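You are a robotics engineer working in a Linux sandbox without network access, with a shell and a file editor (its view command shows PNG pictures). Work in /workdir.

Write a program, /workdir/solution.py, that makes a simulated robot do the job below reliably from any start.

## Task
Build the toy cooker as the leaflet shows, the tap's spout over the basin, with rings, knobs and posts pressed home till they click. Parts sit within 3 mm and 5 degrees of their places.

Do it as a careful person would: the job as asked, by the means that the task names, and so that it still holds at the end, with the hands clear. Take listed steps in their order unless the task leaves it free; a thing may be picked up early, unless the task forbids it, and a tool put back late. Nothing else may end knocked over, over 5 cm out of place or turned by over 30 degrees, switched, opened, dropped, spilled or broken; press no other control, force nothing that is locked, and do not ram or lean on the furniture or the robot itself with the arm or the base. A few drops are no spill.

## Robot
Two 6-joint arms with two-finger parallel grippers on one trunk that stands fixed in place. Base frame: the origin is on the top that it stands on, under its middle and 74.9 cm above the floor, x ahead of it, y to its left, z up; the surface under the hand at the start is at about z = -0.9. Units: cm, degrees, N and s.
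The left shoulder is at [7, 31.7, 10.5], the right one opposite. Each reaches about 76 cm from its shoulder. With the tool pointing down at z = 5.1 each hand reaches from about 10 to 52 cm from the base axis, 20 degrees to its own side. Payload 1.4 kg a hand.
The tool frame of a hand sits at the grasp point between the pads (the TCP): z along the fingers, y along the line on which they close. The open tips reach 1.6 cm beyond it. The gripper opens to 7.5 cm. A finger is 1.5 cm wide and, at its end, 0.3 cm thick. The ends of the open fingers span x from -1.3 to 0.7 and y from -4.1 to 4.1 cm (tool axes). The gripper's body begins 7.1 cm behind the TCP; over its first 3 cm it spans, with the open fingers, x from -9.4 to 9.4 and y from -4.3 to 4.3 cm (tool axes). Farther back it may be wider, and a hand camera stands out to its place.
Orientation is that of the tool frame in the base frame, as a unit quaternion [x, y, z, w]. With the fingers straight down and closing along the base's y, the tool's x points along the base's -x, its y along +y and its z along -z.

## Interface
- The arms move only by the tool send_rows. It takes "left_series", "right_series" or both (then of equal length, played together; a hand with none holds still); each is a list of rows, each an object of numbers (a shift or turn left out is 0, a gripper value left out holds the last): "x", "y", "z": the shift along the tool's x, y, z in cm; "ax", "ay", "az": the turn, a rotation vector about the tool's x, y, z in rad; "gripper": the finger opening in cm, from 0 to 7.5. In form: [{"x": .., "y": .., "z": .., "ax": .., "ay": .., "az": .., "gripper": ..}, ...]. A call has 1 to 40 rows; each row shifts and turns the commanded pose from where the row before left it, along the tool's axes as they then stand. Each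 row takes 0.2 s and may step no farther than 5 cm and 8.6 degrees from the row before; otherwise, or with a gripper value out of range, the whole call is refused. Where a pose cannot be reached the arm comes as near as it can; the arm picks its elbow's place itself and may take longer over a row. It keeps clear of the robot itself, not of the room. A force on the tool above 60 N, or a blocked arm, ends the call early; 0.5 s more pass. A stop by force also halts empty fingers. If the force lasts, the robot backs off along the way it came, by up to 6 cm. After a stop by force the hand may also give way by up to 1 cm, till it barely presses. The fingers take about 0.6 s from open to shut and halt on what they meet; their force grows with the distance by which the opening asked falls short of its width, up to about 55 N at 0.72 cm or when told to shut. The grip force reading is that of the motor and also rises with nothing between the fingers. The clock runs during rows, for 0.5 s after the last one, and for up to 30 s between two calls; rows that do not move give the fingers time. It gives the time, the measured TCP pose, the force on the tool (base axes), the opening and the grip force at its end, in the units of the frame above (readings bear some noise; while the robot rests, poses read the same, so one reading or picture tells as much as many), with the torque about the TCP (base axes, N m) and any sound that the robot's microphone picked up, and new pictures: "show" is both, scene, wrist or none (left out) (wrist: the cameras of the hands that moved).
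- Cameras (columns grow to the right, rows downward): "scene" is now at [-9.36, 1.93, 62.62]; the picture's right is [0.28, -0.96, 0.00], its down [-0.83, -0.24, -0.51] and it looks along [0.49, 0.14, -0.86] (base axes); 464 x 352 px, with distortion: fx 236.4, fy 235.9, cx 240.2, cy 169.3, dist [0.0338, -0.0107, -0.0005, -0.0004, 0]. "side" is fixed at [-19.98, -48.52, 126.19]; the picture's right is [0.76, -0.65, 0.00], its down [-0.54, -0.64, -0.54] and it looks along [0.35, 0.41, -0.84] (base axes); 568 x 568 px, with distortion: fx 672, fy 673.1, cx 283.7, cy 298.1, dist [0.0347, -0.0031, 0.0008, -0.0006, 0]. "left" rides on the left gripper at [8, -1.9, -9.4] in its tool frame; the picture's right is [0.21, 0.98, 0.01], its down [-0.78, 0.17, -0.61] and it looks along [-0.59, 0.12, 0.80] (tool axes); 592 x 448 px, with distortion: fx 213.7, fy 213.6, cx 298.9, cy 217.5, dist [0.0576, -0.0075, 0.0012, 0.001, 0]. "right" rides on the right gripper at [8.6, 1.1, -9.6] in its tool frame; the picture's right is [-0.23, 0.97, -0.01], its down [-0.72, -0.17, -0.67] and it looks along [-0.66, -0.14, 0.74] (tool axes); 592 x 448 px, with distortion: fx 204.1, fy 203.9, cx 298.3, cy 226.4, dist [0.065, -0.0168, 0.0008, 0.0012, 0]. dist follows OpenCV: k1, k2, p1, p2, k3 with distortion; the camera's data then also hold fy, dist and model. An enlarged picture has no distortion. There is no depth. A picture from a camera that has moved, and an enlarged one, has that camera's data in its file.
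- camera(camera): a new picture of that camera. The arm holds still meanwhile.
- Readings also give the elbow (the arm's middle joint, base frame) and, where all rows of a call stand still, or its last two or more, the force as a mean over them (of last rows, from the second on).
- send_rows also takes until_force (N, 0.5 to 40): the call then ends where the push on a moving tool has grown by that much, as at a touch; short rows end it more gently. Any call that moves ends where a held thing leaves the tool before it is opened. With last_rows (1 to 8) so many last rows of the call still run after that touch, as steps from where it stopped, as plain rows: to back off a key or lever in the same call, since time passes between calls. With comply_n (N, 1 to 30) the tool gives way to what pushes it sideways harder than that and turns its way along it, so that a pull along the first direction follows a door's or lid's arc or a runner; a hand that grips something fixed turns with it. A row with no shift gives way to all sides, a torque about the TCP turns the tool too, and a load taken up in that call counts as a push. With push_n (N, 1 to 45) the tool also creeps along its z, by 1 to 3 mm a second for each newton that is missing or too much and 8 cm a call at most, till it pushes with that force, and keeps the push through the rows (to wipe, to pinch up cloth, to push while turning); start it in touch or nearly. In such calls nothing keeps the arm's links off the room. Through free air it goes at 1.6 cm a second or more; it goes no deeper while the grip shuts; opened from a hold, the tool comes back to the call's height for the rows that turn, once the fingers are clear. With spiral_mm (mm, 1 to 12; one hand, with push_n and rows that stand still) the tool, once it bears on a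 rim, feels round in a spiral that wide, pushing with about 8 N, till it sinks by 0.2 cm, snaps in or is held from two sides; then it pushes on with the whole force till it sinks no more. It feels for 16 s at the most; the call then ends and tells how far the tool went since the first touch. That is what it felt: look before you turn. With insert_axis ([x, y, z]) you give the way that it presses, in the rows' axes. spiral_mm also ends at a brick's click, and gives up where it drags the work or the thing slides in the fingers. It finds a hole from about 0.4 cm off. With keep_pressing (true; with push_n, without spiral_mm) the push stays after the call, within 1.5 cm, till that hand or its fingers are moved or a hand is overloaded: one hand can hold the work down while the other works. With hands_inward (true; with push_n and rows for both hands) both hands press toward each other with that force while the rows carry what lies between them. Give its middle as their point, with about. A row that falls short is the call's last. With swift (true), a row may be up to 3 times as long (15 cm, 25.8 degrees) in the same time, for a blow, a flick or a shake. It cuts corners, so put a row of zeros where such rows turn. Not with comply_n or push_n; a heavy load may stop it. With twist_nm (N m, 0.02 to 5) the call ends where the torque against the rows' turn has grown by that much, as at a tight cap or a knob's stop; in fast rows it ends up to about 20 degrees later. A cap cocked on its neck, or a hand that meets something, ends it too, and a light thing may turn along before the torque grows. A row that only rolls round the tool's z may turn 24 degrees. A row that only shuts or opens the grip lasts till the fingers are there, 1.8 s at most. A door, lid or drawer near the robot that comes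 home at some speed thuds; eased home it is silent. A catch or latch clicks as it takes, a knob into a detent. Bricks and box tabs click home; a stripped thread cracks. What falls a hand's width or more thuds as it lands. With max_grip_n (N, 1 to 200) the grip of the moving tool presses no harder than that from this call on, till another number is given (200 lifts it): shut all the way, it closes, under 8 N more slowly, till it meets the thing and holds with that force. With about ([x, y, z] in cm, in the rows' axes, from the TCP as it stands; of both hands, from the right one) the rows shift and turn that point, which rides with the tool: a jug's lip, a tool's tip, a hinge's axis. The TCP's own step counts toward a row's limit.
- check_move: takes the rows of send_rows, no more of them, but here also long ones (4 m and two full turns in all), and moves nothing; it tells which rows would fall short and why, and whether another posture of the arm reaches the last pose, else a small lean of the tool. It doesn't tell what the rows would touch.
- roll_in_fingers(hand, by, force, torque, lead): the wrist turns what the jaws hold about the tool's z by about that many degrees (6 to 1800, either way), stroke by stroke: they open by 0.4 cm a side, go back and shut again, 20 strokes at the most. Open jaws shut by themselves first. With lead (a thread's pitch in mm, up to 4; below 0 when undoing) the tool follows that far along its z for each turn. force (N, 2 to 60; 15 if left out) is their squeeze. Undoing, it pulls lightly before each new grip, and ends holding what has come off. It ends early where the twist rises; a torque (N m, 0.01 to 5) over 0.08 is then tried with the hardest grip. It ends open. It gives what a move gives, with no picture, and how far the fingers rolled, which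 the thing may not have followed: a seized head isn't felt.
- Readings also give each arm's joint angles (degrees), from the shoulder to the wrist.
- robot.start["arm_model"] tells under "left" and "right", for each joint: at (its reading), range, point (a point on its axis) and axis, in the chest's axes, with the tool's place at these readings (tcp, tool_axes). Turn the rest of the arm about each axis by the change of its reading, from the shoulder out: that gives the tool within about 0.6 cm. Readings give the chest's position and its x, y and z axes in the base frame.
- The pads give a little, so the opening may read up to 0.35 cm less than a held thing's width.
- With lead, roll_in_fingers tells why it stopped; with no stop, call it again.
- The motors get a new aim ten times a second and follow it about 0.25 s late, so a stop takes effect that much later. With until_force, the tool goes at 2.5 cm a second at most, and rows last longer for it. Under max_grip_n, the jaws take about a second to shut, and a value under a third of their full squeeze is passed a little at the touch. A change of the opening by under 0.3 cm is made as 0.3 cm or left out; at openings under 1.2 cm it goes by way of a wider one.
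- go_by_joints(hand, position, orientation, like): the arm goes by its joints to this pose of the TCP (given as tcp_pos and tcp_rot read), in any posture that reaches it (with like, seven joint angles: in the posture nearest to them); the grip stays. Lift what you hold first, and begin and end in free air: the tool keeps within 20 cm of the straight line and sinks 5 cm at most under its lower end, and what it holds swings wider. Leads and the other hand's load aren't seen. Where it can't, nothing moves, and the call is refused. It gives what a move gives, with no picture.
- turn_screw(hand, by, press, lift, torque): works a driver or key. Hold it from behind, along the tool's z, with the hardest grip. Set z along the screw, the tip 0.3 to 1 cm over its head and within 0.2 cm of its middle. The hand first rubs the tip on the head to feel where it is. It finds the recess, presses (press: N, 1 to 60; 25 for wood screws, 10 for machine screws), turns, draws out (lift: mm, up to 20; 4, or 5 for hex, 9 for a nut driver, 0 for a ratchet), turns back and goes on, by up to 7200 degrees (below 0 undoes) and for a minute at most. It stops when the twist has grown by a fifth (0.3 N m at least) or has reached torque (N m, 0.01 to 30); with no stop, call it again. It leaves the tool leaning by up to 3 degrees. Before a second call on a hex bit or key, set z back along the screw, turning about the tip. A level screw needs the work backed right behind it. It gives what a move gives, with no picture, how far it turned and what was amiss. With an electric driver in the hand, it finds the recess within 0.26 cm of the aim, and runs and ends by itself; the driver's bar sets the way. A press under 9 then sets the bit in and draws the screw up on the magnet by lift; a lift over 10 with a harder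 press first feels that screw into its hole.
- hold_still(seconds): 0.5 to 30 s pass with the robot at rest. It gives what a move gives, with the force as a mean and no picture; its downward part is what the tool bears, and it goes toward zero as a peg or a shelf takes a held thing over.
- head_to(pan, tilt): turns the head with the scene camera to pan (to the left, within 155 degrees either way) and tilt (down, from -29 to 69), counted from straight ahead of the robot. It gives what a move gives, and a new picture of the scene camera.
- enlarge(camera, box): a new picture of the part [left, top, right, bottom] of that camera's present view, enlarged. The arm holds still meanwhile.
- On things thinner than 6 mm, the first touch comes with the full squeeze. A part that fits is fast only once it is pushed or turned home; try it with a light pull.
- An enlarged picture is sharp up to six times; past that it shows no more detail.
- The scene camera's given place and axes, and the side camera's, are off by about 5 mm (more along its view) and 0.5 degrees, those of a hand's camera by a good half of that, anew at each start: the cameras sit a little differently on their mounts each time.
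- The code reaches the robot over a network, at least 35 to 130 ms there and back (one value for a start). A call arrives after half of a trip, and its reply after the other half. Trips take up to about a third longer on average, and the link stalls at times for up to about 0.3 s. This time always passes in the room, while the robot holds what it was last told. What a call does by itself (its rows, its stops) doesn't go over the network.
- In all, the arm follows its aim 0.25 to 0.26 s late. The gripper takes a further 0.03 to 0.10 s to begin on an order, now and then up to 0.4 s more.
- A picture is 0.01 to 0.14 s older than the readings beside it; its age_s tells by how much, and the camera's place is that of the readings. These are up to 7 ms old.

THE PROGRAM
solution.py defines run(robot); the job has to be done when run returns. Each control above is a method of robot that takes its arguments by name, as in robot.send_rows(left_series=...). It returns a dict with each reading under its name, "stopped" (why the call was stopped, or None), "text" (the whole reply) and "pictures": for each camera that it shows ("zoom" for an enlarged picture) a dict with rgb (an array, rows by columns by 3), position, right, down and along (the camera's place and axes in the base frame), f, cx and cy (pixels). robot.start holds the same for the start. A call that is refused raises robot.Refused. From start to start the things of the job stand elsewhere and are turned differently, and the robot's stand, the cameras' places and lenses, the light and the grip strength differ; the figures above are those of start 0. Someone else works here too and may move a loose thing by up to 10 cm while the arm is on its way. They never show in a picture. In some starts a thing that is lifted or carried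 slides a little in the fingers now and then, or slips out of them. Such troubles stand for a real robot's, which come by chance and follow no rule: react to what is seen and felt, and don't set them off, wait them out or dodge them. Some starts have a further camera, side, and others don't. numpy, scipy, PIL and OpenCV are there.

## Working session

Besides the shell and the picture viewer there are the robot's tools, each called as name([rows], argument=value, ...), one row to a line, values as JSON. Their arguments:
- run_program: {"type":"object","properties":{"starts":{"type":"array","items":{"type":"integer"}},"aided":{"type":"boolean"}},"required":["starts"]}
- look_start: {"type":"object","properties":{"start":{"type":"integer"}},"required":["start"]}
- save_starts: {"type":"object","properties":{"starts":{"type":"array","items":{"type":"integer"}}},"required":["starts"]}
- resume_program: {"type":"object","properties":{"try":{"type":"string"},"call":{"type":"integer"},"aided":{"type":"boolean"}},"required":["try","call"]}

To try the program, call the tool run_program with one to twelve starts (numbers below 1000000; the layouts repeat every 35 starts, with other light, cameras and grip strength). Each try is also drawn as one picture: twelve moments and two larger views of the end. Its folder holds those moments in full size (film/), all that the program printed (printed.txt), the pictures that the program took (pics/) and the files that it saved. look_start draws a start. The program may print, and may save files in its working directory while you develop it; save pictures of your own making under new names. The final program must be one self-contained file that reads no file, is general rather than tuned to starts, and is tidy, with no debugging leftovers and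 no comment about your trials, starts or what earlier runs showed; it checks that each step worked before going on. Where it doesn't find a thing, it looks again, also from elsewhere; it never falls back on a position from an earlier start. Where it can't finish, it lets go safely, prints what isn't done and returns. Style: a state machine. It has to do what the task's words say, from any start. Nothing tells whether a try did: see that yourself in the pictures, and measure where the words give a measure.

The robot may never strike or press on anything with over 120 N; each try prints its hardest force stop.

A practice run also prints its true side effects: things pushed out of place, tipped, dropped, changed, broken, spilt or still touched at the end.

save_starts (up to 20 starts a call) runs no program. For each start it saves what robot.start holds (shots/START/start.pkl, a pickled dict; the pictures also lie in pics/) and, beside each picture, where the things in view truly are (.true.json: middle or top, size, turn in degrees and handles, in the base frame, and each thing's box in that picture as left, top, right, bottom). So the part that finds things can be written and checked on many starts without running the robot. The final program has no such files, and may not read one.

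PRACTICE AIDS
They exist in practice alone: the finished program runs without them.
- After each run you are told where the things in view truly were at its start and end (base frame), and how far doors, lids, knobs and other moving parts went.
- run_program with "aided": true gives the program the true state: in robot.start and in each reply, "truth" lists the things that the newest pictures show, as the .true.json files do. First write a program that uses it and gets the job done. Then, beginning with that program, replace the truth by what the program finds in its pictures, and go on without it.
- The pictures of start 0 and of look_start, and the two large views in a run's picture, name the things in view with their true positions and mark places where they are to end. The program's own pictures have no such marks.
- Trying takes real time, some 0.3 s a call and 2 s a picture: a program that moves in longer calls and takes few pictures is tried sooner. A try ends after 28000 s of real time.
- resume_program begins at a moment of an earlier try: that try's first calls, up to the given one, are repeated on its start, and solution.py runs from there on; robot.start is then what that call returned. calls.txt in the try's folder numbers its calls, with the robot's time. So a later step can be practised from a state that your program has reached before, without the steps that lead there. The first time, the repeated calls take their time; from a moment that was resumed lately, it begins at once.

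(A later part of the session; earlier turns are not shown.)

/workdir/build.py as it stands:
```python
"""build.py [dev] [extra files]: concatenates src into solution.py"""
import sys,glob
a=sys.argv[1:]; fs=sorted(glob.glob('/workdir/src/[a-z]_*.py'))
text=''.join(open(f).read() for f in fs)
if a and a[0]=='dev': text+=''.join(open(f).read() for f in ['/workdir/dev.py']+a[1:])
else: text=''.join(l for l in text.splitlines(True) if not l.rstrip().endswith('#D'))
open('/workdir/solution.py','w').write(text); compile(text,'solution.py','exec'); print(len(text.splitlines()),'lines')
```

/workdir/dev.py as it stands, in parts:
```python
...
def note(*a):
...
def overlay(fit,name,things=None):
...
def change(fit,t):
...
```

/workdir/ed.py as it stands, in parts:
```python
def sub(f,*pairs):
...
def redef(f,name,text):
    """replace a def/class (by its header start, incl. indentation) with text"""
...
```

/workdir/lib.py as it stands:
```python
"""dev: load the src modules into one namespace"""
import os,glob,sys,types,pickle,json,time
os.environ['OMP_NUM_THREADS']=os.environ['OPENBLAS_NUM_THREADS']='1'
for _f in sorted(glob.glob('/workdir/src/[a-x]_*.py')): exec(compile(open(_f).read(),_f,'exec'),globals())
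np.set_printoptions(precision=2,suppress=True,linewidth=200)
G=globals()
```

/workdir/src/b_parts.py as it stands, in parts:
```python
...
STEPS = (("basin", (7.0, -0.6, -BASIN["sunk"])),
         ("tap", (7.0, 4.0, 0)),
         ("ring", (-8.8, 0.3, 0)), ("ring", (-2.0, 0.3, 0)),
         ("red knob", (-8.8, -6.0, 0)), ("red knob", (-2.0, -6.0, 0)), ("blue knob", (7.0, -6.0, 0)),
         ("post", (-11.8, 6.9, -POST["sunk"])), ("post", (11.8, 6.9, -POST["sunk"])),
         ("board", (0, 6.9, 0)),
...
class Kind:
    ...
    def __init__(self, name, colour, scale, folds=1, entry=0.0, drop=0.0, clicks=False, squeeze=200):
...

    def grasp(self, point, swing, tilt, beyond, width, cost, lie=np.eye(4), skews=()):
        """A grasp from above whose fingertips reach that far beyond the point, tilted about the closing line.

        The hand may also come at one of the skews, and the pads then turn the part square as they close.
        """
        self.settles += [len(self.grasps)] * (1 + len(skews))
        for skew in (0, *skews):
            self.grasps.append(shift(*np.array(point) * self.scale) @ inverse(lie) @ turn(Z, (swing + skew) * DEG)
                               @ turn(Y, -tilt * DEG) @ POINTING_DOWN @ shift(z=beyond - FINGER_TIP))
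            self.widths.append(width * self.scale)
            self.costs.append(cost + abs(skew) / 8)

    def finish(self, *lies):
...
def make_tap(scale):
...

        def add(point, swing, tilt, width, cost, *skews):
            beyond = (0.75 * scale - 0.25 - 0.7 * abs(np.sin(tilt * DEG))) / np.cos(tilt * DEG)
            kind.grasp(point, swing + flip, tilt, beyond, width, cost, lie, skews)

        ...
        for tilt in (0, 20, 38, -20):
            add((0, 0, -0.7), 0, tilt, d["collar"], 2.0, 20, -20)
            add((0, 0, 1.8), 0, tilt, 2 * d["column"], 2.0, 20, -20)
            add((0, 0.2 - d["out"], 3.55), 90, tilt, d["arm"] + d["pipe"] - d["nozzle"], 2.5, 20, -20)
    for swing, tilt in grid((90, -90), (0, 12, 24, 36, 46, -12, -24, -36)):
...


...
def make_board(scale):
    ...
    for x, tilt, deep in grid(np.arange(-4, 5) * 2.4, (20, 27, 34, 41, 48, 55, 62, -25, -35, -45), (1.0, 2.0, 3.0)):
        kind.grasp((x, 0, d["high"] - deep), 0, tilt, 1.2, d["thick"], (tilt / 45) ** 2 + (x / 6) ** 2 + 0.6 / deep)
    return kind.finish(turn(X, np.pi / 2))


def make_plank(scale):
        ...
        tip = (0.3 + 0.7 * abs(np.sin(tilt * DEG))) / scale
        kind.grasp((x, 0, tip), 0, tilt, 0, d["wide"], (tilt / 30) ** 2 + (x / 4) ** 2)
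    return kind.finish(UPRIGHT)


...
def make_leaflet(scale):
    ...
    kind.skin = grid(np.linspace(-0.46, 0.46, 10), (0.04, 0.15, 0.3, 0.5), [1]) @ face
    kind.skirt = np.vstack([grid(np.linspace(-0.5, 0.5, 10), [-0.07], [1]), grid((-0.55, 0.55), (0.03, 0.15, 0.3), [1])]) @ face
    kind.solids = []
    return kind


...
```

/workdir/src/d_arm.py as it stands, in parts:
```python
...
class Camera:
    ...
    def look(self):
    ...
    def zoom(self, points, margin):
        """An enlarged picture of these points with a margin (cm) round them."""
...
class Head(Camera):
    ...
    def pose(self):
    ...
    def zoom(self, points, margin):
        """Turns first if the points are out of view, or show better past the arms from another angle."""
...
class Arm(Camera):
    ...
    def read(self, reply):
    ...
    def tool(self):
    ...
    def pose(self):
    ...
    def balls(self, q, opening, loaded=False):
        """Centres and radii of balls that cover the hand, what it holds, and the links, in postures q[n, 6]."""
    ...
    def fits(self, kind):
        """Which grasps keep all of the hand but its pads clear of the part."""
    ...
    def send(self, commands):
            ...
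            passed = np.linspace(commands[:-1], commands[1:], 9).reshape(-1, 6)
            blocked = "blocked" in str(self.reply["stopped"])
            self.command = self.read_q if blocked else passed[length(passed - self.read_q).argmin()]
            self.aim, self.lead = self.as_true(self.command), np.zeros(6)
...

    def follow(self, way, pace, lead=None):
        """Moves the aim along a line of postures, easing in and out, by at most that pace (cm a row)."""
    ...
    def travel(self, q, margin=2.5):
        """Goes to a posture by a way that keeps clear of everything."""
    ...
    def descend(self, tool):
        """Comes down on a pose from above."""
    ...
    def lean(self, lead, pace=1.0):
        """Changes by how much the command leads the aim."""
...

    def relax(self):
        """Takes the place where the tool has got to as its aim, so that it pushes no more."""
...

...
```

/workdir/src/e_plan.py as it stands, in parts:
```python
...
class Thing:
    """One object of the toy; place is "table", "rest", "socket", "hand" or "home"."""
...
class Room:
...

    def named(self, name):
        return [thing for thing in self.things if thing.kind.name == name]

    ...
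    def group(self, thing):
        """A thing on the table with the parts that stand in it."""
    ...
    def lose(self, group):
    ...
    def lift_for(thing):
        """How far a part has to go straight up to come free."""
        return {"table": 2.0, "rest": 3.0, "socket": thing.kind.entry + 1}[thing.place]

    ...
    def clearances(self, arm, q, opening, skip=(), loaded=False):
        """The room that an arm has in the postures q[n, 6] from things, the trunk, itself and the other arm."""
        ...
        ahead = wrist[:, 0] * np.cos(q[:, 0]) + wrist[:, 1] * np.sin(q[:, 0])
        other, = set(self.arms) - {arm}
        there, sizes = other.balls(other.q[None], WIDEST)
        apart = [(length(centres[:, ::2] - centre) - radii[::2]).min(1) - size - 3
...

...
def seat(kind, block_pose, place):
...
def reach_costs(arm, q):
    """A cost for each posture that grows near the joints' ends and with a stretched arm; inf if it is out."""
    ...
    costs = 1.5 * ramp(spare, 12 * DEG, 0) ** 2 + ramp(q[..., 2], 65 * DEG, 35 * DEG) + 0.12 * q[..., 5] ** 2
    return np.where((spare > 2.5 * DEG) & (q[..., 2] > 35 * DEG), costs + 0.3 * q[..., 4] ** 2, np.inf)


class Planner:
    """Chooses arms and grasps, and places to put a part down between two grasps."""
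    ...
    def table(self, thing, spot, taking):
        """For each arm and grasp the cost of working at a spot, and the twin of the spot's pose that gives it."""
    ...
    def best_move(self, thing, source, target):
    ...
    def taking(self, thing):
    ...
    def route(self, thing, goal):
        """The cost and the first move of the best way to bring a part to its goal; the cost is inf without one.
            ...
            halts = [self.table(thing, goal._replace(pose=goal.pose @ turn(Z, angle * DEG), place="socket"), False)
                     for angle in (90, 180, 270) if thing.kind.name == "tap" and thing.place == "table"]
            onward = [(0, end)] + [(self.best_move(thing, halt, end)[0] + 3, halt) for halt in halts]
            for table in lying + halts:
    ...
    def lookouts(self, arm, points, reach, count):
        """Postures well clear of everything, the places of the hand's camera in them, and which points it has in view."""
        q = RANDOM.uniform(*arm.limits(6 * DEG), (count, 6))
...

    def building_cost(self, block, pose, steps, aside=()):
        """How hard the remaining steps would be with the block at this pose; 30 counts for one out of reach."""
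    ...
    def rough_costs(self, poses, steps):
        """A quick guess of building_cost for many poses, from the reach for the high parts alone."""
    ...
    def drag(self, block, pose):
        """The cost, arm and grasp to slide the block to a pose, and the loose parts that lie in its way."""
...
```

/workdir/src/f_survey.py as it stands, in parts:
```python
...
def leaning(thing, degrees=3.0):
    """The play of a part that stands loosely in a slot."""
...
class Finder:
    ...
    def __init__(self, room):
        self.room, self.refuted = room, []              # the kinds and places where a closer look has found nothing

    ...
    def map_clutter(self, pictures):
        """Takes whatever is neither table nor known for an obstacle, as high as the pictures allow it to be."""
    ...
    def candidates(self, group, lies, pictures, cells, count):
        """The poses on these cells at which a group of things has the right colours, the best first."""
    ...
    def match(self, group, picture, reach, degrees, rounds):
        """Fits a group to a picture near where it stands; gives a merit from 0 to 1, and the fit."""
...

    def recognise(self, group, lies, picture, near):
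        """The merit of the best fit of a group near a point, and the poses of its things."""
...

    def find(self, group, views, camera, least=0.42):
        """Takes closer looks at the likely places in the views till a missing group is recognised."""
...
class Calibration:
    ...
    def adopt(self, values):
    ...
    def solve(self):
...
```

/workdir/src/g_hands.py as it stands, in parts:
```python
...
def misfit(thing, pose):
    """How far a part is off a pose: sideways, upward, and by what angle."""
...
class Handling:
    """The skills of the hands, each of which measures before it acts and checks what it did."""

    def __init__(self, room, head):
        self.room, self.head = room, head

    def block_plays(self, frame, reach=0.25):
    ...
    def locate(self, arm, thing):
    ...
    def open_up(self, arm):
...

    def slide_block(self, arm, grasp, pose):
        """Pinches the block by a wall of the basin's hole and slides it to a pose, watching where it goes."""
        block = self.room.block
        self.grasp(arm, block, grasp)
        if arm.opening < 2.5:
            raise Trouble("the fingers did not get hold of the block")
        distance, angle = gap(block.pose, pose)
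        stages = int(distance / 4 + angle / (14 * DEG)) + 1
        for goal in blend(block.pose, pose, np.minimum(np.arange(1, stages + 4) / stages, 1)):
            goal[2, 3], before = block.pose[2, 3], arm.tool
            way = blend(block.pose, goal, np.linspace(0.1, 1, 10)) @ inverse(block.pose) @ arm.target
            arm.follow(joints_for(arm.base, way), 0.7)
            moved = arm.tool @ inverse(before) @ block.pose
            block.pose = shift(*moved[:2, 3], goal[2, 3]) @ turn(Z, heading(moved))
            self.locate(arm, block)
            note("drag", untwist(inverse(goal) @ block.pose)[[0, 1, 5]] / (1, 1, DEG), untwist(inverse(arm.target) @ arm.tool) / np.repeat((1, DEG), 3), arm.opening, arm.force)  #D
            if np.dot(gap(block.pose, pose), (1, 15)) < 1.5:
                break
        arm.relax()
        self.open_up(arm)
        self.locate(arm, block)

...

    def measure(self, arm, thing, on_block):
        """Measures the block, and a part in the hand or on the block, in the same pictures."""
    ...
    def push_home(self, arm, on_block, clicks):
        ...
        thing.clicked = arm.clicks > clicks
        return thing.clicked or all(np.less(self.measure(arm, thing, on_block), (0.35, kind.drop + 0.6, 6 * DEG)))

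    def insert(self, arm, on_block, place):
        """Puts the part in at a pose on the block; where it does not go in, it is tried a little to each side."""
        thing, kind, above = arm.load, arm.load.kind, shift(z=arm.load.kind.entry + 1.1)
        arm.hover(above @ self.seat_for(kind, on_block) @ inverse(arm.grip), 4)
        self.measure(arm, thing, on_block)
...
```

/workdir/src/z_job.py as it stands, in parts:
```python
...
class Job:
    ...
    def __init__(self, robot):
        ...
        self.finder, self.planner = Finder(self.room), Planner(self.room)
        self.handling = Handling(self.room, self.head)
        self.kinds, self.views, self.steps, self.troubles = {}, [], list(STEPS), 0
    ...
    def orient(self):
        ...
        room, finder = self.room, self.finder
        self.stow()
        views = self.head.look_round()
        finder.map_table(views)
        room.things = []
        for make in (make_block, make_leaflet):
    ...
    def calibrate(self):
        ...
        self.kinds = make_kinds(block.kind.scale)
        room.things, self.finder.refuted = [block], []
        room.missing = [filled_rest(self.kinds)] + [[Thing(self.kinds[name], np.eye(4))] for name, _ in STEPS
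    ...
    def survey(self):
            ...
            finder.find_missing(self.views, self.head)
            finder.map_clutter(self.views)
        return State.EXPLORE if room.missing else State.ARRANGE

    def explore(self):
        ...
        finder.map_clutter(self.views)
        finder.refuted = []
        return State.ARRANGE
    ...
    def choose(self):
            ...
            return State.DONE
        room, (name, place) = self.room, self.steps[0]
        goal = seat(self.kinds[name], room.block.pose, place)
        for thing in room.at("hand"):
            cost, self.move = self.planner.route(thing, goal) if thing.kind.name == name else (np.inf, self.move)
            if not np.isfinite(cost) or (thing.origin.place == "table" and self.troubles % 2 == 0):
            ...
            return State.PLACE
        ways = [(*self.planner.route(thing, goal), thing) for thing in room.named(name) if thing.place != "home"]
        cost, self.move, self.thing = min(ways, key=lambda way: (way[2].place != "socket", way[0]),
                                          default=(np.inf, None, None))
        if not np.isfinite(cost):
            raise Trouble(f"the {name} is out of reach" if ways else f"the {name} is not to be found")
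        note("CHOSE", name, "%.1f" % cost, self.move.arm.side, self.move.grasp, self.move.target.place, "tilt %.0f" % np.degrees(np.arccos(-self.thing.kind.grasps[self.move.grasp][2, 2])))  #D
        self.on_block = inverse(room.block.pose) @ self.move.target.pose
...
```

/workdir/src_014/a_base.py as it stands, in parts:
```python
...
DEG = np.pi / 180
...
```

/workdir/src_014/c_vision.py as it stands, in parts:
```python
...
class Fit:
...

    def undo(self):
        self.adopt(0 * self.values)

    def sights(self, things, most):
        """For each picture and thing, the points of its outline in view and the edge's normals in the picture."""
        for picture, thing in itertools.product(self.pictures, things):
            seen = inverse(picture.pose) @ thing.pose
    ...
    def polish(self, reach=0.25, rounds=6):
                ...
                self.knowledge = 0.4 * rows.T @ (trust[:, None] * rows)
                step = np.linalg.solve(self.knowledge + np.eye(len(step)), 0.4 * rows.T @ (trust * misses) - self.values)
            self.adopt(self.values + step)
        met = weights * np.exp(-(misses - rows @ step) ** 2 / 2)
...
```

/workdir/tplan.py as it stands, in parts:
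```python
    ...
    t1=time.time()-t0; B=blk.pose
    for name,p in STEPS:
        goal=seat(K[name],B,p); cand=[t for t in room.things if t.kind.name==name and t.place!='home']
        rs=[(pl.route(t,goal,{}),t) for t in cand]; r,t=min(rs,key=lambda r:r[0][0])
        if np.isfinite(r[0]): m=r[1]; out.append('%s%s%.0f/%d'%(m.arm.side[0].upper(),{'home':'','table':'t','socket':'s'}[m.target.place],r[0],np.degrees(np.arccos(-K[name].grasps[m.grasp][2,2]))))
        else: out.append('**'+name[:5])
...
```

```bash
cd /workdir
cp -r src src_015 && ./py <<'E'
from ed import *
sub('b','''        The hand may also come at one of the skews, and the pads then turn the part square as they close.
        """
        self.settles += [len(self.grasps)] * (1 + len(skews))
        for skew in (0, *skews):
            self.grasps.append(shift(*np.array(point) * self.scale) @ inverse(lie) @ turn(Z, (swing + skew) * DEG)
                               @ turn(Y, -tilt * DEG) @ POINTING_DOWN @ shift(z=beyond - FINGER_TIP))
            self.widths.append(width * self.scale)
            self.costs.append(cost + abs(skew) / 8)
''','''        The hand may also come askew by that turn either way; the pads then set the part square as they close.
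        """
        skews = [np.eye(4)] if skew is None else [np.eye(4), skew, inverse(skew)]
        self.settles += [len(self.grasps)] * len(skews)
        for askew, more in zip(skews, (0, 2.5, 2.5)):
            self.grasps.append(shift(*np.array(point) * self.scale) @ inverse(lie) @ turn(Z, swing * DEG) @ askew
                               @ turn(Y, -tilt * DEG) @ POINTING_DOWN @ shift(z=beyond - FINGER_TIP))
            self.widths.append(width * self.scale)
            self.costs.append(cost + more)
''','lie=np.eye(4), skews=()):','lie=np.eye(4), skew=None):',
'def add(point, swing, tilt, width, cost, *skews):','def add(point, swing, tilt, width, cost, skew=None):',
'cost, lie, skews)','cost, lie, skew)',
'd["collar"], 2.0, 20, -20)','d["collar"], 2.0, turn(Z, 20 * DEG))',
'2 * d["column"], 2.0, 20, -20)','2 * d["column"], 2.0, turn(Z, 20 * DEG))',
'2.5, 20, -20)','2.5, turn(Z, 20 * DEG))',
'''d["wide"], (tilt / 30) ** 2 + (x / 4) ** 2)
''','''d["wide"], (tilt / 30) ** 2 + (x / 4) ** 2)
        kind.grasp((x, 0, tip + 0.4), 0, tilt, 0, d["wide"], (tilt / 30) ** 2 + (x / 4) ** 2 + 1, skew=turn(X, 7 * DEG))
''',
'''    kind.skirt = np.vstack([grid(np.linspace(-0.5, 0.5, 10), [-0.07], [1]), grid((-0.55, 0.55), (0.03, 0.15, 0.3), [1])]) @ face
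''','''    kind.skirt = np.vstack([grid(np.linspace(-0.5, 0.5, 10), [-0.07], [1]),
                            grid((-0.55, 0.55), (0.03, 0.15, 0.3), [1])]) @ face
''')
sub('d','''            blocked = "blocked" in str(self.reply["stopped"])
            self.command = self.read_q if blocked else''','''            reset = "is now the measured" in self.reply["text"]
            self.command = self.read_q if reset else''',
'''    def relax(self):''','''    def haul(self, tools, lift):
        """Drags a heavy thing through these poses, bearing some of its weight (N); the joints' lag is made up for."""
        self.lean(self.lead + joint_torques(links(self.base, self.q), self.tool[:3, 3], (0, 0, lift)) / STIFFNESS, 0.6)
        for q in joints_for(self.base, tools):
            lead = self.lead + 0.7 * (self.aim - self.q)
            if length(q + lead - self.q) > 23 * DEG:
                break
            self.follow(np.linspace(self.aim, q, 4)[1:], 0.8, lead)
            note("  haul", untwist(inverse(self.target) @ self.tool) / np.repeat((1, DEG), 3), "%.1f" % (length(lead) / DEG), self.opening, self.force)  #D

    def relax(self):''')
redef('g','    def slide_block','''
    def slide_block(self, arm, grasp, pose):
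        """Pinches the block by a wall of the basin's hole and slides it to a pose, checking where it has got to."""
        block = self.room.block
        self.grasp(arm, block, grasp)
        for _ in range(3):
            if arm.opening < 2.5:
                raise Trouble("the fingers have no hold of the block")
            pose[2, 3], before = block.pose[2, 3], arm.tool
            steps = int(np.dot(gap(block.pose, pose), (1, 15)) / 1.5)
            if steps > 0:
                way = blend(block.pose, pose, np.minimum(np.arange(1, steps + 4) / steps, 1))
                arm.haul(shift(z=0.4) @ way @ inverse(block.pose) @ arm.target, 6)
                arm.relax()
                moved = arm.tool @ inverse(before) @ block.pose
                block.pose = shift(*moved[:2, 3], pose[2, 3]) @ turn(Z, heading(moved))
                self.locate(arm, block)
                note("drag", untwist(inverse(pose) @ block.pose)[[0, 1, 5]] / (1, 1, DEG), untwist(inverse(block.pose @ block.kind.grasps[grasp]) @ arm.tool) / np.repeat((1, DEG), 3), arm.opening, arm.force)  #D
        self.open_up(arm)
        self.locate(arm, block)
''')
E
grep -h "is now the measured" -r runs/015_start4/notes.txt runs/01[2-4]*/notes.txt | cut -c1-400 | head -3
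sed -i 's/,{})/)/g' tplan.py && python3 tplan.py 1 30 26 5 2 6 32
```

```text
[134 48] STOPPED stopped in row 4 (left hand): the held thing left the tool; the commanded pose is now the measured one
[134 48] TROUBLE stopped in row 4 (left hand): the held thing left the tool; the commanded pose is now the measured one
[421 47] STOPPED stopped in row 8 (left hand): the arm was blocked; the commanded pose is now the measured one
 1 111>58 l( -4, 16,-60)        L1/0  Lt18/92 L2/7  L2/0  L2/7  L2/0  L2/0  L2/40 **post L2/41 L2/24 29/34s
30  72                          L1/7  Lt17/113 L2/7  L2/7  L2/0  L2/0  L2/0  L2/40 L2/30 **board **plank 30/37s
26  40                          R1/7  Rt16/93 R2/0  R2/0  R2/0  R2/0  R2/0  L1/19 L3/48 L2/41 R8/31 3/10s
 5  31                          R1/0  Lt9/108 R2/0  R2/7  R2/0  R2/0  R2/0  L1/19 L3/30 L2/34 R2/24 4/10s
 2  73>38 r(-16, -4, 15)rire    R1/0  Lt23/93 L2/0  R2/7  L2/0  R2/7  R2/0  L1/19 L3/19 L1/27 R7/34 19/26s
 6  37                          R1/0  Lt19/86 R2/7  R2/0  L2/7  R2/0  R2/0  L1/19 L4/48 R4/55 R2/24 4/9s
32  58>30 r(  0,  4, 30)ta      R1/0  Rt10/123 R2/7  R2/0  R2/15 R2/0  R2/0  L1/19 L3/19 R2/41 R2/24 18/23s
```

```bash
cd /workdir && cat tdiag2.py; python3 mont.py v/a.png 2 1.3 shots/1/pics/000_scene.png shots/30/pics/000_scene.png; ./py <<'E'
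from tr import truth
for s in 1,30:
    for t in truth(s):
        if any(k in t['name'] for k in('block','rest','post','board','plank','leaf','case','twine')): print(s,t['name'],t['centre'],t['yaw'],t['size'])
E
```

```text
from tplan import *
for s in map(int,sys.argv[2:]):
    room,K,sc=world(s); pl=Planner(room); t=room.named(sys.argv[1])[0]; B=room.block.pose
    p=dict(STEPS)[sys.argv[1]]
    st=pl.taking(t); en=pl.table(t,seat(t.kind,B,p),False)
    print(s,'at',t.middle,'hd %.0f'%np.degrees(np.arctan2(t.pose[1,2],t.pose[0,2])),'blk',B[:2,3],'%.0f'%np.degrees(heading(B)),'start',np.isfinite(st.costs).sum(1),st.costs.min(1),'end',np.isfinite(en.costs).sum(1),en.costs.min(1), 'endlying',np.isfinite(en.costs[:,:-16]).sum(1))
1 toy cooker block [33.9, 31.9, 3.7] -81.0 [29.0, 18.2, 8.3]
1 tiled back board [67.5, 39.2, 5.7] 3.0 [23.7, 0.6, 11.2]
1 red toy plank [25.3, -10.6, 0.4] 35.0 [29.0, 4.3, 1.7]
1 grooved post [76.4, 44.7, 7.8] 3.0 [2.6, 1.9, 15.3]
1 grooved post [58.2, 43.7, 7.8] 179.0 [2.6, 1.9, 15.3]
1 leaflet [49.4, -16.4, 12.3] -157.0 [40.4, 18.5, 25.5]
1 pencil case [15.3, -41.7, 2.7] -160.0 [21.4, 6.5, 6.3]
1 parts rest [67.4, 41.8, 0.7] -177.0 [26.8, 9.7, 2.4]
30 toy cooker block [40.9, 23.6, 3.3] -124.0 [29.0, 18.2, 8.3]
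30 tiled back board [50.8, 55.0, 5.4] 100.0 [23.7, 0.6, 11.2]
30 red toy plank [41.1, -17.5, 0.0] -117.0 [29.0, 4.3, 1.7]
30 grooved post [44.4, 63.1, 7.5] 100.0 [2.6, 1.9, 15.3]
30 grooved post [47.4, 45.1, 7.5] 103.0 [2.6, 1.9, 15.3]
30 pencil case [58.6, -40.5, 2.1] -98.0 [20.5, 6.2, 6.0]
30 parts rest [48.2, 54.5, 0.3] -80.0 [26.8, 9.7, 2.4]
30 leaflet [69.1, 27.2, 12.3] -104.0 [41.6, 19.1, 26.3]
```

View /workdir/v/a.png

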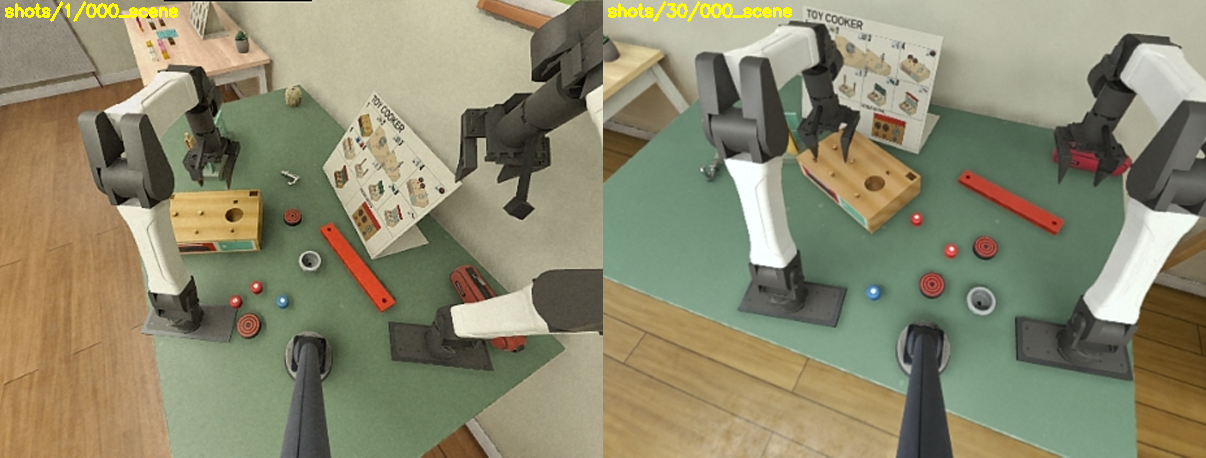

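```bash
cd /workdir && ./py <<'E'
from tplan import *
np.set_printoptions(precision=1,suppress=True,linewidth=200)
room,K,sc=world(1); pl=Planner(room); a=room.arms[0]
far,near=room.named('post'); room.things.remove(near); k=far.kind
B=shift(-4,16)@room.block.pose@turn(Z,-60*DEG); room.block.pose=B
st=pl.taking(far); print(np.isfinite(st.costs).sum(1))
for ti,tw in enumerate(far.pose@k.twins):
  for g in range(len(k.grasps)):
    T=np.array([tw@k.grasps[g],tw@k.grasps[g]@shift(z=-4),shift(z=3.5)@tw@k.grasps[g]]); q=joints_for(a.base,T)
    if np.isfinite(q).all(): print(ti,g,'tilt %.0f'%np.degrees(np.arccos(-k.grasps[g][2,2])),a.fits(k)[g],q[0]/DEG,reach_costs(a,q),room.clearances(a,q,4.2,[far]).min(1))
E
```

```text
[3 0]
0 23 tilt 66 True [ 14.   63.7  40.5  10.2 -10.    4.5] [0.8 0.1 inf] [ -0.2   7.   23.4 192.2  50.6]
0 24 tilt 74 True [ 14.3  56.3  51.2  -1.2 -10.8   3.1] [0.5 0.  0.7] [  0.7   7.   24.  185.9  50.4]
0 25 tilt 74 True [ 14.3  57.   54.7  -5.5 -10.8   3.1] [0.4 0.  0.6] [  0.5   7.   24.1 185.9  50.4]
0 26 tilt 74 True [ 14.3  58.4  57.7  -9.9 -10.8   3.1] [0.3 0.  0.4] [ -1.6   7.   24.2 185.9  50.5]
0 27 tilt 82 True [ 14.5  53.8  63.6 -19.2 -11.4   1.6] [0.1 0.  0.2] [  0.7   7.   24.2 181.   50.4]
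0 28 tilt 82 True [ 14.5  55.4  65.6 -22.9 -11.4   1.6] [0.  0.  0.1] [ -1.    7.   24.1 181.   50.5]
0 29 tilt 82 True [ 14.5  57.6  67.3 -26.7 -11.4   1.6] [0. 0. 0.] [ -2.9   7.   24.  181.   50.6]
1 38 tilt 45 True [  14.2   65.7   35.7   34.2   -7.9 -172. ] [inf inf inf] [ -0.3   7.   21.1 190.7  50.8]
```

```bash
cd /workdir && ./py <<'E'
from tplan import *
np.set_printoptions(precision=1,suppress=True,linewidth=200)
room,K,sc=world(30); pl=Planner(room); a=room.arms[0]; blk=room.block
for n in 'board','plank':
    t=room.named(n)[0]; st=pl.taking(t); en=pl.table(t,seat(t.kind,blk.pose,dict(STEPS)[n]),False)
    print(n,np.isfinite(st.costs).sum(1),np.isfinite(en.costs).sum(1))
moves = grid(np.arange(-16, 13, 4), np.arange(-16, 17, 4), np.arange(-75, 76, 15))
poses = shift(moves[:, 0], moves[:, 1]) @ blk.pose @ turn(Z, moves[:, 2] * DEG)
effort = 6 + 0.25 * length(moves[:, :2]) + 0.05 * abs(moves[:, 2])
r=pl.rough_costs(poses,STEPS); o=effort+r; n=0
for i in np.argsort(o)[:400]:
    c,_,_,aside=pl.drag(blk,poses[i])
    if np.isfinite(c) and n<14: n+=1; print(moves[i],'%.0f %.0f'%(o[i],c),[t.kind.name for t in aside],'%.0f'%pl.building_cost(blk,poses[i],STEPS,aside))
print(moves[np.argsort(o)[:8]],np.sort(o)[:8])
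E
```

```text
board [0 0] [ 0 10]
plank [  6 120] [3 0]
[0. 0. 0.] 45 0 [] 72
[ 0.  0. 15.] 45 0 [] 83
[-4.  0.  0.] 45 3 ['red knob'] 66
[ 0. -4.  0.] 46 3 ['red knob'] 67
[-4. -4.  0.] 46 3 ['red knob'] 64
[ 0.  0. 30.] 46 3 ['red knob'] 83
[-4.  0. 15.] 46 3 ['red knob'] 82
[ 0. -4. 15.] 46 3 ['red knob'] 83
[ 4.  0. 15.] 46 0 [] 84
[-8.  0.  0.] 46 3 ['red knob'] 62
[ -4.   0. -15.] 46 3 ['red knob'] 66
[-4. -4. 15.] 46 3 ['red knob'] 69
[-8. -4.  0.] 47 3 ['red knob'] 63
[-4. -8.  0.] 47 3 ['red knob'] 63
[[  0.   0.   0.]
 [  0.   0.  15.]
 [ -4.   0.   0.]
 [  0.  -4.   0.]
 [  0.   4.   0.]
 [ -4.  -4.   0.]
 [  0.   0. -15.]
 [  0.   0.  30.]] [44.6 45.3 45.5 45.5 45.6 45.8 45.8 46. ]
```

```bash
cd /workdir && ./py <<'E'
from tplan import *
np.set_printoptions(precision=1,suppress=True,linewidth=200)
room,K,sc=world(30); pl=Planner(room); a=room.arms[0]
t=room.named('board')[0]; k=t.kind
for p in room.named('post'): room.things.remove(p)
st=pl.taking(t); print(np.isfinite(st.costs).sum(1))
for g in np.flatnonzero(np.isfinite(st.costs[0])):
    T=st.poses[0,g]@k.grasps[g]
    print(g,k.grasps[g][:3,3],'tilt %.0f'%np.degrees(np.arcsin(k.grasps[g][0,2])),joints_for(a.base,T)/DEG,st.costs[0,g])
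blk=room.block
moves = grid(np.arange(-16, 13, 4), np.arange(-16, 17, 4), np.arange(-75, 76, 15))
poses = shift(moves[:, 0], moves[:, 1]) @ blk.pose @ turn(Z, moves[:, 2] * DEG)
r=pl.rough_costs(poses,STEPS)
for i in np.argsort(r)[:12]: print(moves[i],r[i],pl.drag(blk,poses[i])[0])
E
```

```text
[0 0]
[-16. -16. -75.] 30.0 12.046981370330538
[-16. -16. -60.] 30.0 12.013336382923503
[-16. -16. -45.] 30.0 12.000795276551765
[-16. -16. -30.] 30.0 15.002840880512084
[-16. -16. -15.] 30.0 15.016229004389816
[-16. -16.   0.] 30.0 12.038966911047535
[-16. -16.  15.] 30.0 12.071309498425775
[-16. -16.  30.] 30.0 15.157617222902491
[-16. -16.  45.] 30.0 12.2776120172385
[-16. -16.  60.] 30.0 15.365580023908935
[-16. -16.  75.] 30.0 15.39170475867385
[-16. -12. -75.] 30.0 inf
```

```bash
cd /workdir && ./py <<'E'
from tplan import *
np.set_printoptions(precision=1,suppress=True,linewidth=200)
room,K,sc=world(30); pl=Planner(room); a=room.arms[0]
t=room.named('board')[0]; k=t.kind
for p in room.named('post'): room.things.remove(p)
for lean in (0,3,6):
  n=0
  for tw in t.pose@k.twins:
   for x in np.arange(-4,5)*2.4:
    for tilt in (0,10,20,27,34,41):
     for sg in (1,-1)[:1+(lean>0)]:
      G=shift(x*sc,0,(10.4-2)*sc)@turn(X,sg*lean*DEG)@turn(Y,-tilt*DEG)@POINTING_DOWN@shift(z=-.4)
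      T=np.array([tw@G,shift(z=3.5)@tw@G]); q=joints_for(a.base,T)
      if np.isfinite(q[0]).all() and abs(q[0,5])<125*DEG and (lean==0 or (tilt>=20 and np.isfinite(reach_costs(a,q)).all())): print(lean,'%.1f'%x,tilt,q[0]/DEG,q[1,2]/DEG,reach_costs(a,q))
E
```

```text
0 -9.6 34 [ 10.8  59.8  23.   96.6  34.  -89.1] nan [inf inf]
0 -9.6 41 [  8.4  59.4  26.   96.   41.  -92.1] nan [inf inf]
0 -7.2 34 [ 13.8  58.1  26.5  92.8  33.9 -85.4] nan [inf inf]
0 -7.2 41 [ 11.5  56.6  31.3  90.8  41.  -88. ] nan [inf inf]
0 -4.8 34 [ 16.8  57.9  27.   90.6  33.7 -81.8] nan [inf inf]
0 -4.8 41 [ 14.5  55.3  33.9  86.9  40.8 -84. ] nan [inf inf]
0 -2.4 34 [ 19.8  58.9  25.   89.5  33.4 -78.2] nan [inf inf]
0 -2.4 41 [ 17.5  54.8  34.8  83.9  40.6 -80.1] nan [inf inf]
0 0.0 34 [ 22.7  62.8  17.3  91.4  33.1 -74.7] nan [inf inf]
0 0.0 41 [ 20.5  55.3  34.1  81.6  40.2 -76.2] nan [inf inf]
0 2.4 41 [ 23.4  56.7  31.6  80.3  39.7 -72.5] nan [inf inf]
0 4.8 41 [ 26.3  59.5  26.3  80.5  39.  -68.9] nan [inf inf]
6 -4.8 34 [ 17.1  45.2  50.8  73.4  33.  -81.6] 36.32198859667341 [0.8 2. ]
6 -4.8 41 [ 14.7  44.7  53.4  71.8  40.3 -83.9] 40.82685280877276 [0.8 1.6]
6 -2.4 34 [ 20.2  45.7  50.   71.7  32.3 -78. ] 35.19293264389139 [0.8 1.8]
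6 -2.4 41 [ 17.8  44.6  53.9  69.   39.7 -79.9] 41.49506636239566 [0.7 1.3]
6 0.0 41 [ 20.9  44.9  53.4  66.6  39.  -76. ] 40.93480619773073 [0.7 1.2]
6 2.4 41 [ 23.9  45.8  52.1  64.8  38.2 -72.3] 39.05489362442261 [0.8 1.2]
6 4.8 41 [ 26.8  47.3  49.7  63.6  37.2 -68.8] 35.525999247095456 [0.8 1.3]
```

```bash
cd /workdir && ./py <<'E'
from ed import *
sub('b','''        kind.grasp((x, 0, d["high"] - deep), 0, tilt, 1.2, d["thick"], (tilt / 45) ** 2 + (x / 6) ** 2 + 0.6 / deep)
''','''        kind.grasp((x, 0, d["high"] - deep), 0, tilt, 1.2, d["thick"], (tilt / 45) ** 2 + (x / 6) ** 2 + 0.6 / deep,
                   skew=turn(X, 3.5 * DEG) if abs(x) < 5 and 30 < tilt < 50 else None)
''')
sub('e','"rest": 3.0,','"rest": 2.2,',
'(q[..., 2] > 35 * DEG), costs','(q[..., 2] > 33 * DEG), costs',
'''class Planner:''','''def allot(parts, goals, way):
    """Shares like parts out among their goals; gives the part for the first goal, and its way, which begins with a cost."""
    ways = {(part, i): way(part, goal) for part in parts for i, goal in enumerate(goals[:len(parts)])}
    order = min(itertools.permutations(parts),
                key=lambda order: sum(min(ways[part, i][0], 30 if i else 99) for i, part in enumerate(order)))
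    return order[0], ways[order[0], 0]


class Planner:''')
redef('e','    def building_cost','''
    def open_step(self, steps):
        """The loose parts and the free seats of the kind that the first of these steps is about."""
        loose = [thing for thing in self.room.named(steps[0][0]) if thing.place != "home"]
        return loose, [seat(loose[0].kind, self.room.block.pose, place) for name, place in steps
                       if loose and name == steps[0][0]]

    def rough_route(self, thing, goal):
        """A quick guess at the cost of a route."""
        start, end = self.taking(thing), self.table(thing, goal, False)
        relayed = np.inf if thing.place == "rest" else (end.costs + thing.kind.costs).min() + start.costs.min() + 3
        return min(self.best_move(thing, start, end)[0], relayed), end

    def building_cost(self, block, pose, steps, aside=()):
        """How hard the remaining steps would be with the block at this pose; 30 counts for one out of reach."""
        before = [(thing, thing.pose, thing.place) for thing in self.room.things]
        total, block.pose = 0, pose
        for i, (name, _) in enumerate(steps):
            loose, goals = self.open_step(steps[i:])
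            if loose:
                thing, (cost, end) = allot(loose, goals, self.rough_route)
                cost = (end.costs + thing.kind.costs).min() + 3 if thing in aside else cost
                total += min(cost * (2 if name in ("post", "board", "plank") else 1), 30)
                thing.pose, thing.place = goals[0].pose, "home"
        for thing, old_pose, old_place in before:
            thing.pose, thing.place = old_pose, old_place
        return total
''')
sub('z','''        ways = [(*self.planner.route(thing, goal), thing) for thing in room.named(name) if thing.place != "home"]
        cost, self.move, self.thing = min(ways, key=lambda way: (way[2].place != "socket", way[0]),
                                          default=(np.inf, None, None))
        if not np.isfinite(cost):
            raise Trouble(f"the {name} is out of reach" if ways else f"the {name} is not to be found")
''','''        if not loose:
            raise Trouble(f"the {name} is not to be found")
        self.thing, (cost, self.move) = allot(room.at("socket") or loose, goals, self.planner.route)
        if not np.isfinite(cost):
            raise Trouble(f"the {name} is out of reach")
''','''        room, (name, place) = self.room, self.steps[0]
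        goal = seat(self.kinds[name], room.block.pose, place)
''','''        room, name = self.room, self.steps[0][0]
        loose, goals = self.planner.open_step(self.steps)
''','self.planner.route(thing, goal) if thing.kind.name == name else','self.planner.route(thing, goals[0]) if thing in loose else')
sub('e','''for angle in (90, 180, 270) if thing.kind.name == "tap" and thing.place == "table"]
''','''for angle in (90, 180, 270) if thing.kind.name == "tap"]
            halts = [halt for halt in halts if max(gap(halt.spot.pose, thing.pose)) > 0.7]
''')
# finder
redef('f','    def recognise','''
    def recognise(self, group, picture, near):
        """The merit of the best fit of a group near a point, and the poses of its things."""
        kind, best = group[0].kind, (0, [])
        cells = self.cells(0.7 + kind.radius / 30, near, 3)
        for i, lie in enumerate(kind.lies):
            trust = 0.75 if kind.round and i else 1                     # plain sides fit more easily than the top
            for pose in self.candidates(group, [lie], [picture], cells, 5 if kind.name == "tap" else 3):
                if best[0] < 0.7 * trust:
                    things = [Thing(t.kind, pose @ inverse(group[0].pose) @ t.pose, t.place) for t in group]
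                    merit = trust * self.match(things, picture, 0.4 + kind.radius / 25, 8, 5)[0]
                    best = max(best, (merit, [thing.pose for thing in things]), key=lambda pair: pair[0])
        return best
''')
redef('f','    def find(self','''
    def find(self, group, views, camera, least=0.38):
        """Takes closer looks at the likely places in the views till a missing group is recognised."""
        kind, looked_at, best = group[0].kind, [], (least, None)
        refuted = self.refuted.setdefault((kind.name, camera), [])
        for pose in self.candidates(group, kind.lies, views, self.cells(0.8 + kind.radius / 18), 60):
            middle = Thing(kind, pose).middle
            if len(looked_at) < 4 and best[0] < 0.5 and all(length(middle - p) > 3 for p in refuted + looked_at):
                looked_at.append(middle)
                corners = [carry(pose @ inverse(group[0].pose) @ t.pose, t.kind.corners) for t in group]
                merit, poses = self.recognise(group, camera.zoom(np.vstack(corners), 3), middle)
                note("  look", kind.name, middle[:2], "%.2f" % merit)  #D
                best = max(best, (merit, poses), key=lambda pair: pair[0])
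                if merit < least - 0.1:
                    refuted.append(middle)
        if best[1]:
            for thing, pose in zip(group, best[1]):
                thing.pose = pose
            self.room.missing.remove(group)
            self.room.things += group
            note("FOUND", kind.name, group[0].middle[:2], "%.2f" % best[0], group[0].pose[2, :3])  #D
''')
sub('f','self.room, self.refuted = room, []              # the kinds and places where a closer look has found nothing','self.room, self.refuted = room, {}              # by kind and camera, where a closer look has found nothing')
s=open('src/z_job.py').read().replace('finder.refuted = []','finder.refuted = {}').replace('self.finder.refuted = [block], []','self.finder.refuted = [block], {}'); open('src/z_job.py','w').write(s)
s=open('tplan.py').read()
s=s.replace('''    for name,p in STEPS:
        goal=seat(K[name],B,p); cand=[t for t in room.things if t.kind.name==name and t.place!='home']
        rs=[(pl.route(t,goal),t) for t in cand]; r,t=min(rs,key=lambda r:r[0][0])
''','''    for i,(name,p) in enumerate(STEPS):
        loose,goals=pl.open_step(STEPS[i:]); goal=goals[0]; t,r=allot(loose,goals,pl.route)
''');open('tplan.py','w').write(s)
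E
grep -n refuted src/*.py; (python3 tplan.py $(seq 0 2 34) > /tmp/p1.txt &  python3 tplan.py $(seq 1 2 33) > /tmp/p2.txt; wait); sort -n /tmp/p1.txt /tmp/p2.txt
```

```text
src/f_survey.py:29:        self.room, self.refuted = room, {}              # by kind and camera, where a closer look has found nothing
src/f_survey.py:138:        refuted = self.refuted.setdefault((kind.name, camera), [])
src/f_survey.py:141:            if len(looked_at) < 4 and best[0] < 0.5 and all(length(middle - p) > 3 for p in refuted + looked_at):
src/f_survey.py:148:                    refuted.append(middle)
src/z_job.py:92:        room.things, self.finder.refuted = [block], {}
src/z_job.py:134:        finder.refuted = {}
src/z_job.py:228:        self.finder.refuted = {}
 0  70>38 l( -4, -4, 30)re      L2/24 Lt13/93 L2/7  L2/0  L2/7  L2/0  L7/46 L1/19 L1/19 L1/27 L7/38 25/31s
 1 114>44 l(  0,  8, 75)        L1/0  Lt18/92 L2/0  L2/0  L2/0  L2/0  L2/0  L2/30 L7/74 L2/41 L3/31 35/41s
 2  52>36 l( -8,  0, 75)        R2/24 Lt19/93 R2/7  R2/15 L2/0  R2/7  R2/15 L2/10 L2/30 L1/27 Rt8/0 29/38s
 3  33                          R1/7  Ls11/58 R2/0  R2/0  R2/0  R2/15 R2/0  L1/19 L2/30 L2/41 R3/38 6/13s
 4  69>33 l( -8,-12, -0)ri      L2/24 Lt13/108 L3/15 R2/7  L2/7  L2/7  R2/0  L1/19 L1/30 L2/34 R3/38 25/32s
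 5  31                          R1/0  Lt9/108 R2/0  R2/7  R2/0  R2/0  R2/0  L1/19 L3/40 L2/34 R2/24 7/14s
 6  37                          R1/0  Lt19/86 R2/7  R2/0  L2/7  R2/0  R2/0  L1/19 R3/48 R4/55 R2/24 7/13s
 7  86>31 l(  0, -4, 60)        L1/15 Lt14/78 L2/7  R5/40 L2/0  L2/0  L2/0  L1/19 L2/30 L1/34 L2/24 24/29s
 8  33                          R4/40 L3/46 R2/15 L2/7  L2/0  L2/15 L2/15 L0/10 L2/19 L3/34 R3/38 5/8s
 9  63>31 l(  0,  0,-75)        L1/7  Lt9/93 L2/0  L2/7  L2/0  L5/40 L2/0  L1/19 L1/19 L1/34 L3/31 28/34s
10  42                          R2/24 Lt15/108 R3/24 L2/7  R2/7  R4/32 R3/10 L1/19 L2/30 L2/34 Rt8/0 6/14s
11  37                          R2/24 Lt9/93 L3/24 R4/32 L2/0  L2/15 L2/15 L1/19 L2/10 L3/34 L2/31 6/12s
12  29                          R1/7  Lt14/93 R2/0  R2/0  R2/0  R2/0  R2/7  L2/30 L1/10 L2/34 R2/24 6/13s
13  59>29 l(  0,  0, 60)        L2/24 L7/57 R2/0  R2/7  R2/0  R2/7  L2/15 L1/19 L1/19 L2/27 R2/24 27/33s
14  39                          R3/32 Lt12/93 R2/7  L2/0  R2/0  R2/15 L3/15 L1/19 L1/19 L4/34 R4/45 6/13s
15  65>35 l(  0,  0, 45)pl      L1/0  Lt14/92 L2/0  R4/24 L2/7  R2/15 R3/24 L1/19 L2/30 L1/34 Rt7/0 26/34s
16  36                          L2/15 Lt11/135 L2/15 L2/0  R2/7  R5/40 R3/15 L2/19 L1/19 L1/34 Rt12/0 7/15s
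17  30                          R2/24 Lt9/123 R2/0  R3/24 R2/0  R2/0  R2/7  R1/19 R2/19 R1/27 R2/24 6/12s
18  82>32 l( 12, -4,-75)rire    L1/7  Lt14/123 L3/24 L2/0  L3/15 L2/0  L2/0  L2/30 L1/19 L1/34 L2/24 28/34s
19  79>31 l(  8, -4, 60)        L1/7  Ls8/45 L2/0  L5/40 R3/24 L3/24 L2/0  L1/19 L1/19 L1/27 L2/24 25/30s
20  68>30 r(  8,  8,-45)bata    L2/15 Ls8/52 R2/0  R2/0  R2/0  R2/0  R2/7  R2/19 L1/19 R1/34 R2/24 25/30s
21  35                          R2/10 Ls7/48 R2/0  L2/0  L2/7  R2/15 R2/7  L1/19 L1/19 L2/27 R5/45 7/13s
22  32                          R2/15 Lt14/78 L2/7  R2/0  L2/0  R2/0  R2/0  L1/19 L2/30 L2/34 R3/38 7/13s
23  63>42 l( -4,  4,-15)        R2/15 Lt9/92 L3/24 L2/0  L2/0  R5/40 L3/24 L2/30 L1/19 L4/48 R4/38 24/30s
24  51>31 r(-16,  8, -0)tari    R1/0  Rs11/52 R2/15 R2/0  R2/0  R4/32 R2/0  L1/19 L2/30 L1/27 R2/24 28/35s
25  30                          R1/15 Rt9/78 R2/0  R2/0  R2/0  R2/0  R2/0  L1/19 L2/30 L2/27 R2/24 6/13s
26  40                          R1/7  Rt16/93 R2/0  R2/0  R2/0  R2/0  R2/0  L1/19 R3/19 L2/41 R8/31 6/14s
27  33                          L2/24 L4/71 L2/0  R4/32 L2/7  L2/0  L2/0  L1/19 L1/19 L1/27 L3/38 7/10s
28  46                          R2/24 Lt13/54 R2/0  R2/7  R2/0  R2/7  R3/15 L1/19 L2/30 L6/41 R5/45 22/28s
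29  68>38 r(-12, -4, 30)bari    R1/0  Ls10/45 R3/15 R3/0  L2/7  R2/0  R2/0  L1/19 L2/30 L1/34 R5/34 29/35s
30  72>50 l( -4,  0,-30)re      L1/7  Lt16/113 L2/7  L2/0  L2/0  L2/0  L2/0  L2/40 L1/19 L8/41 R7/45 59/67s
31  30                          R1/15 L7/58 L2/0  R3/24 R2/0  R3/24 R3/10 L1/19 L2/19 L1/27 R2/24 6/13s
32  34                          R1/0  Rt16/113 R2/0  R2/0  R2/7  R2/0  R2/0  R2/30 L2/19 R2/48 R2/24 7/14s
33  59>36 r( -4, -4, 45)ba      R1/0  Lt13/113 L2/0  R2/7  L2/7  R2/0  L2/0  L1/10 L2/30 L1/34 Rt8/0 27/34s
34  33                          R3/24 Lt16/65 L2/0  L3/24 L2/10 L2/0  L2/0  L1/19 L3/48 L1/34 L2/24 7/12s
```

```bash
cd /workdir && ./py <<'E'
from ed import *
redef('g','    def measure','''
    def bring_witness(self, arm, points):
        """Takes the other hand's camera to where it sees these points from the side, past the working arm."""
        other = self.room.other(arm)
        postures, eyes, seen = self.planner.lookouts(other, points, 50, 20000)
        centres, radii = arm.balls(arm.q[None], arm.opening)
        merits = [(row & ~behind_balls(points - eye, centres[0] - eye, radii + 1)).mean()
                  - (length(eye - points[0]) + eye[2]) / 150 for eye, row in zip(eyes, seen)]
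        if max(merits, default=0) > 0.2:
            other.travel(postures[np.argmax(merits)], 5)

    def fit_on_block(self, arm, thing, pictures, doubt):
        block, guides = self.room.block, self.guides(thing.kind)
        plays = self.block_plays(arm.tool, 0.15 + 0.1 * doubt) + [leaning(post, 0.4) for post in guides]
        plays += [Play([picture], block.pose, 0.25, 0.3) for picture in pictures[2:]]
        if thing.place == "hand":
            plays.append(Play([thing], arm.tool, (0.15 * doubt, 0.06, 0.15 * doubt), (0.8, 2.5 * doubt, 0.8)))
        else:
            plays.append(Play([thing], thing.pose @ shift(z=thing.kind.entry / 2), np.multiply((0.1, 0.1, 0.3), doubt),
                              1.5 * doubt))
        fit = Fit(pictures, [block, thing] + guides, plays, self.room.things)
        fit.search([block], 6).search([thing], 5 + doubt).polish(0.15)
        note("measure q %.2f %.2f n %d %d" % (fit.quality(block), fit.quality(thing), len(fit.matches[block]), len(fit.matches[thing])), "blk", change(fit, block), "part", change(fit, thing)); overlay(fit, "%03d_measure%d" % (pictures[0].call, doubt))  #D
        return fit

    def measure(self, arm, thing, on_block):
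        """Measures the block, and a part in the hand or on the block, in the same pictures."""
        block, kind, other = self.room.block, thing.kind, self.room.other(arm)
        near = np.vstack([thing.corners, carry(block.pose @ on_block, kind.corners)])
        pictures = [arm.look(), arm.zoom(near[near[:, 2] < near[:, 2].min() + 13], 1.5), self.head.zoom(near, 3)]
        if not other.stowed:
            pictures.append(other.zoom(near, 3))
        fit = self.fit_on_block(arm, thing, pictures, 1)
        if min(fit.quality(block), fit.quality(thing)) < 0.6:           # one of them may have slid
            values = fit.undo()
            wide = self.fit_on_block(arm, thing, pictures, 4)
            if wide.quality(block) + wide.quality(thing) > fit.quality(block) + fit.quality(thing) + 0.07:
                fit, values = wide, wide.values
            fit.adopt(values)
        if fit.quality(block) < 0.45:
            fit.undo()
            self.room.lose(self.room.group(block))
            raise Trouble("the block is not where it was")
        if thing.place == "hand":
            arm.grip = inverse(arm.tool) @ thing.pose
        return misfit(thing, self.seat_for(kind, on_block))
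''')
sub('g','''    def __init__(self, room, head):
        self.room, self.head = room, head
''','''    def __init__(self, room, head, planner):
        self.room, self.head, self.planner = room, head, planner
''','''        self.measure(arm, thing, on_block)
        for aside in [(0, 0)] * 2 + list(0.16 * halo(np.array([0, 0, 1.0]), 5)[:, :2]):
            arm.descend(above @ self.seat_for(kind, on_block) @ inverse(arm.grip))
''','''        self.measure(arm, thing, on_block)
        for attempt, aside in enumerate([(0, 0)] * 2 + list(0.16 * halo(np.array([0, 0, 1.0]), 5)[:, :2])):
            arm.descend(above @ self.seat_for(kind, on_block) @ inverse(arm.grip))
            if attempt == (0 if kind.name == "tap" else 1):
                self.bring_witness(arm, thing.corners[:8])
''')
sub('c','''    def undo(self):
        self.adopt(0 * self.values)
''','''    def undo(self):
        """Puts everything back, and gives the values that it had been fitted to."""
        values = self.values
        self.adopt(0 * values)
        return values
''','''                step = np.linalg.solve(self.knowledge + np.eye(len(step)), 0.4 * rows.T @ (trust * misses) - self.values)
''','''                pull = 0.4 * rows.T @ (trust * misses) - self.values
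                step = np.linalg.solve(self.knowledge + np.eye(len(step)), pull)
''')
sub('e','''        other, = set(self.arms) - {arm}
''','''        other = self.other(arm)
''','''    def named(self, name):''','''    def other(self, arm):
        return self.arms[arm is self.arms[0]]

    def named(self, name):''','''    """Shares like parts out among their goals; gives the part for the first goal, and its way, which begins with a cost."""''',
'''    """Shares like parts out among their goals; gives the part for the first goal and its way (the cost first)."""''',
'''"""Postures well clear of everything, the places of the hand's camera in them, and which points it has in view."""''',
'''"""Postures well clear of everything, the places of the hand's camera in them, and which points it sees."""''')
sub('z','Handling(self.room, self.head)','Handling(self.room, self.head, self.planner)','''        finder.map_clutter(self.views)
        finder.refuted = {}
''','''        self.stow()
        finder.map_clutter(self.views)
        finder.refuted = {}
''')
E
python3 build.py; python3 lint.py; cat > x3.py <<'E'
E
python3 build.py dev; free -m; nproc; du -sh runs; df -h /workdir | tail -1
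```

```text
2228 lines
long 876 121
long 1542 123
long 1659 123
long 1671 121
2336 lines
               total        used        free      shared  buff/cache   available
Mem:            3984         345        3515          13         348        3639
Swap:              0           0           0
2
532M	runs
/dev/vda        252G  2.1G   80G   3% /
```

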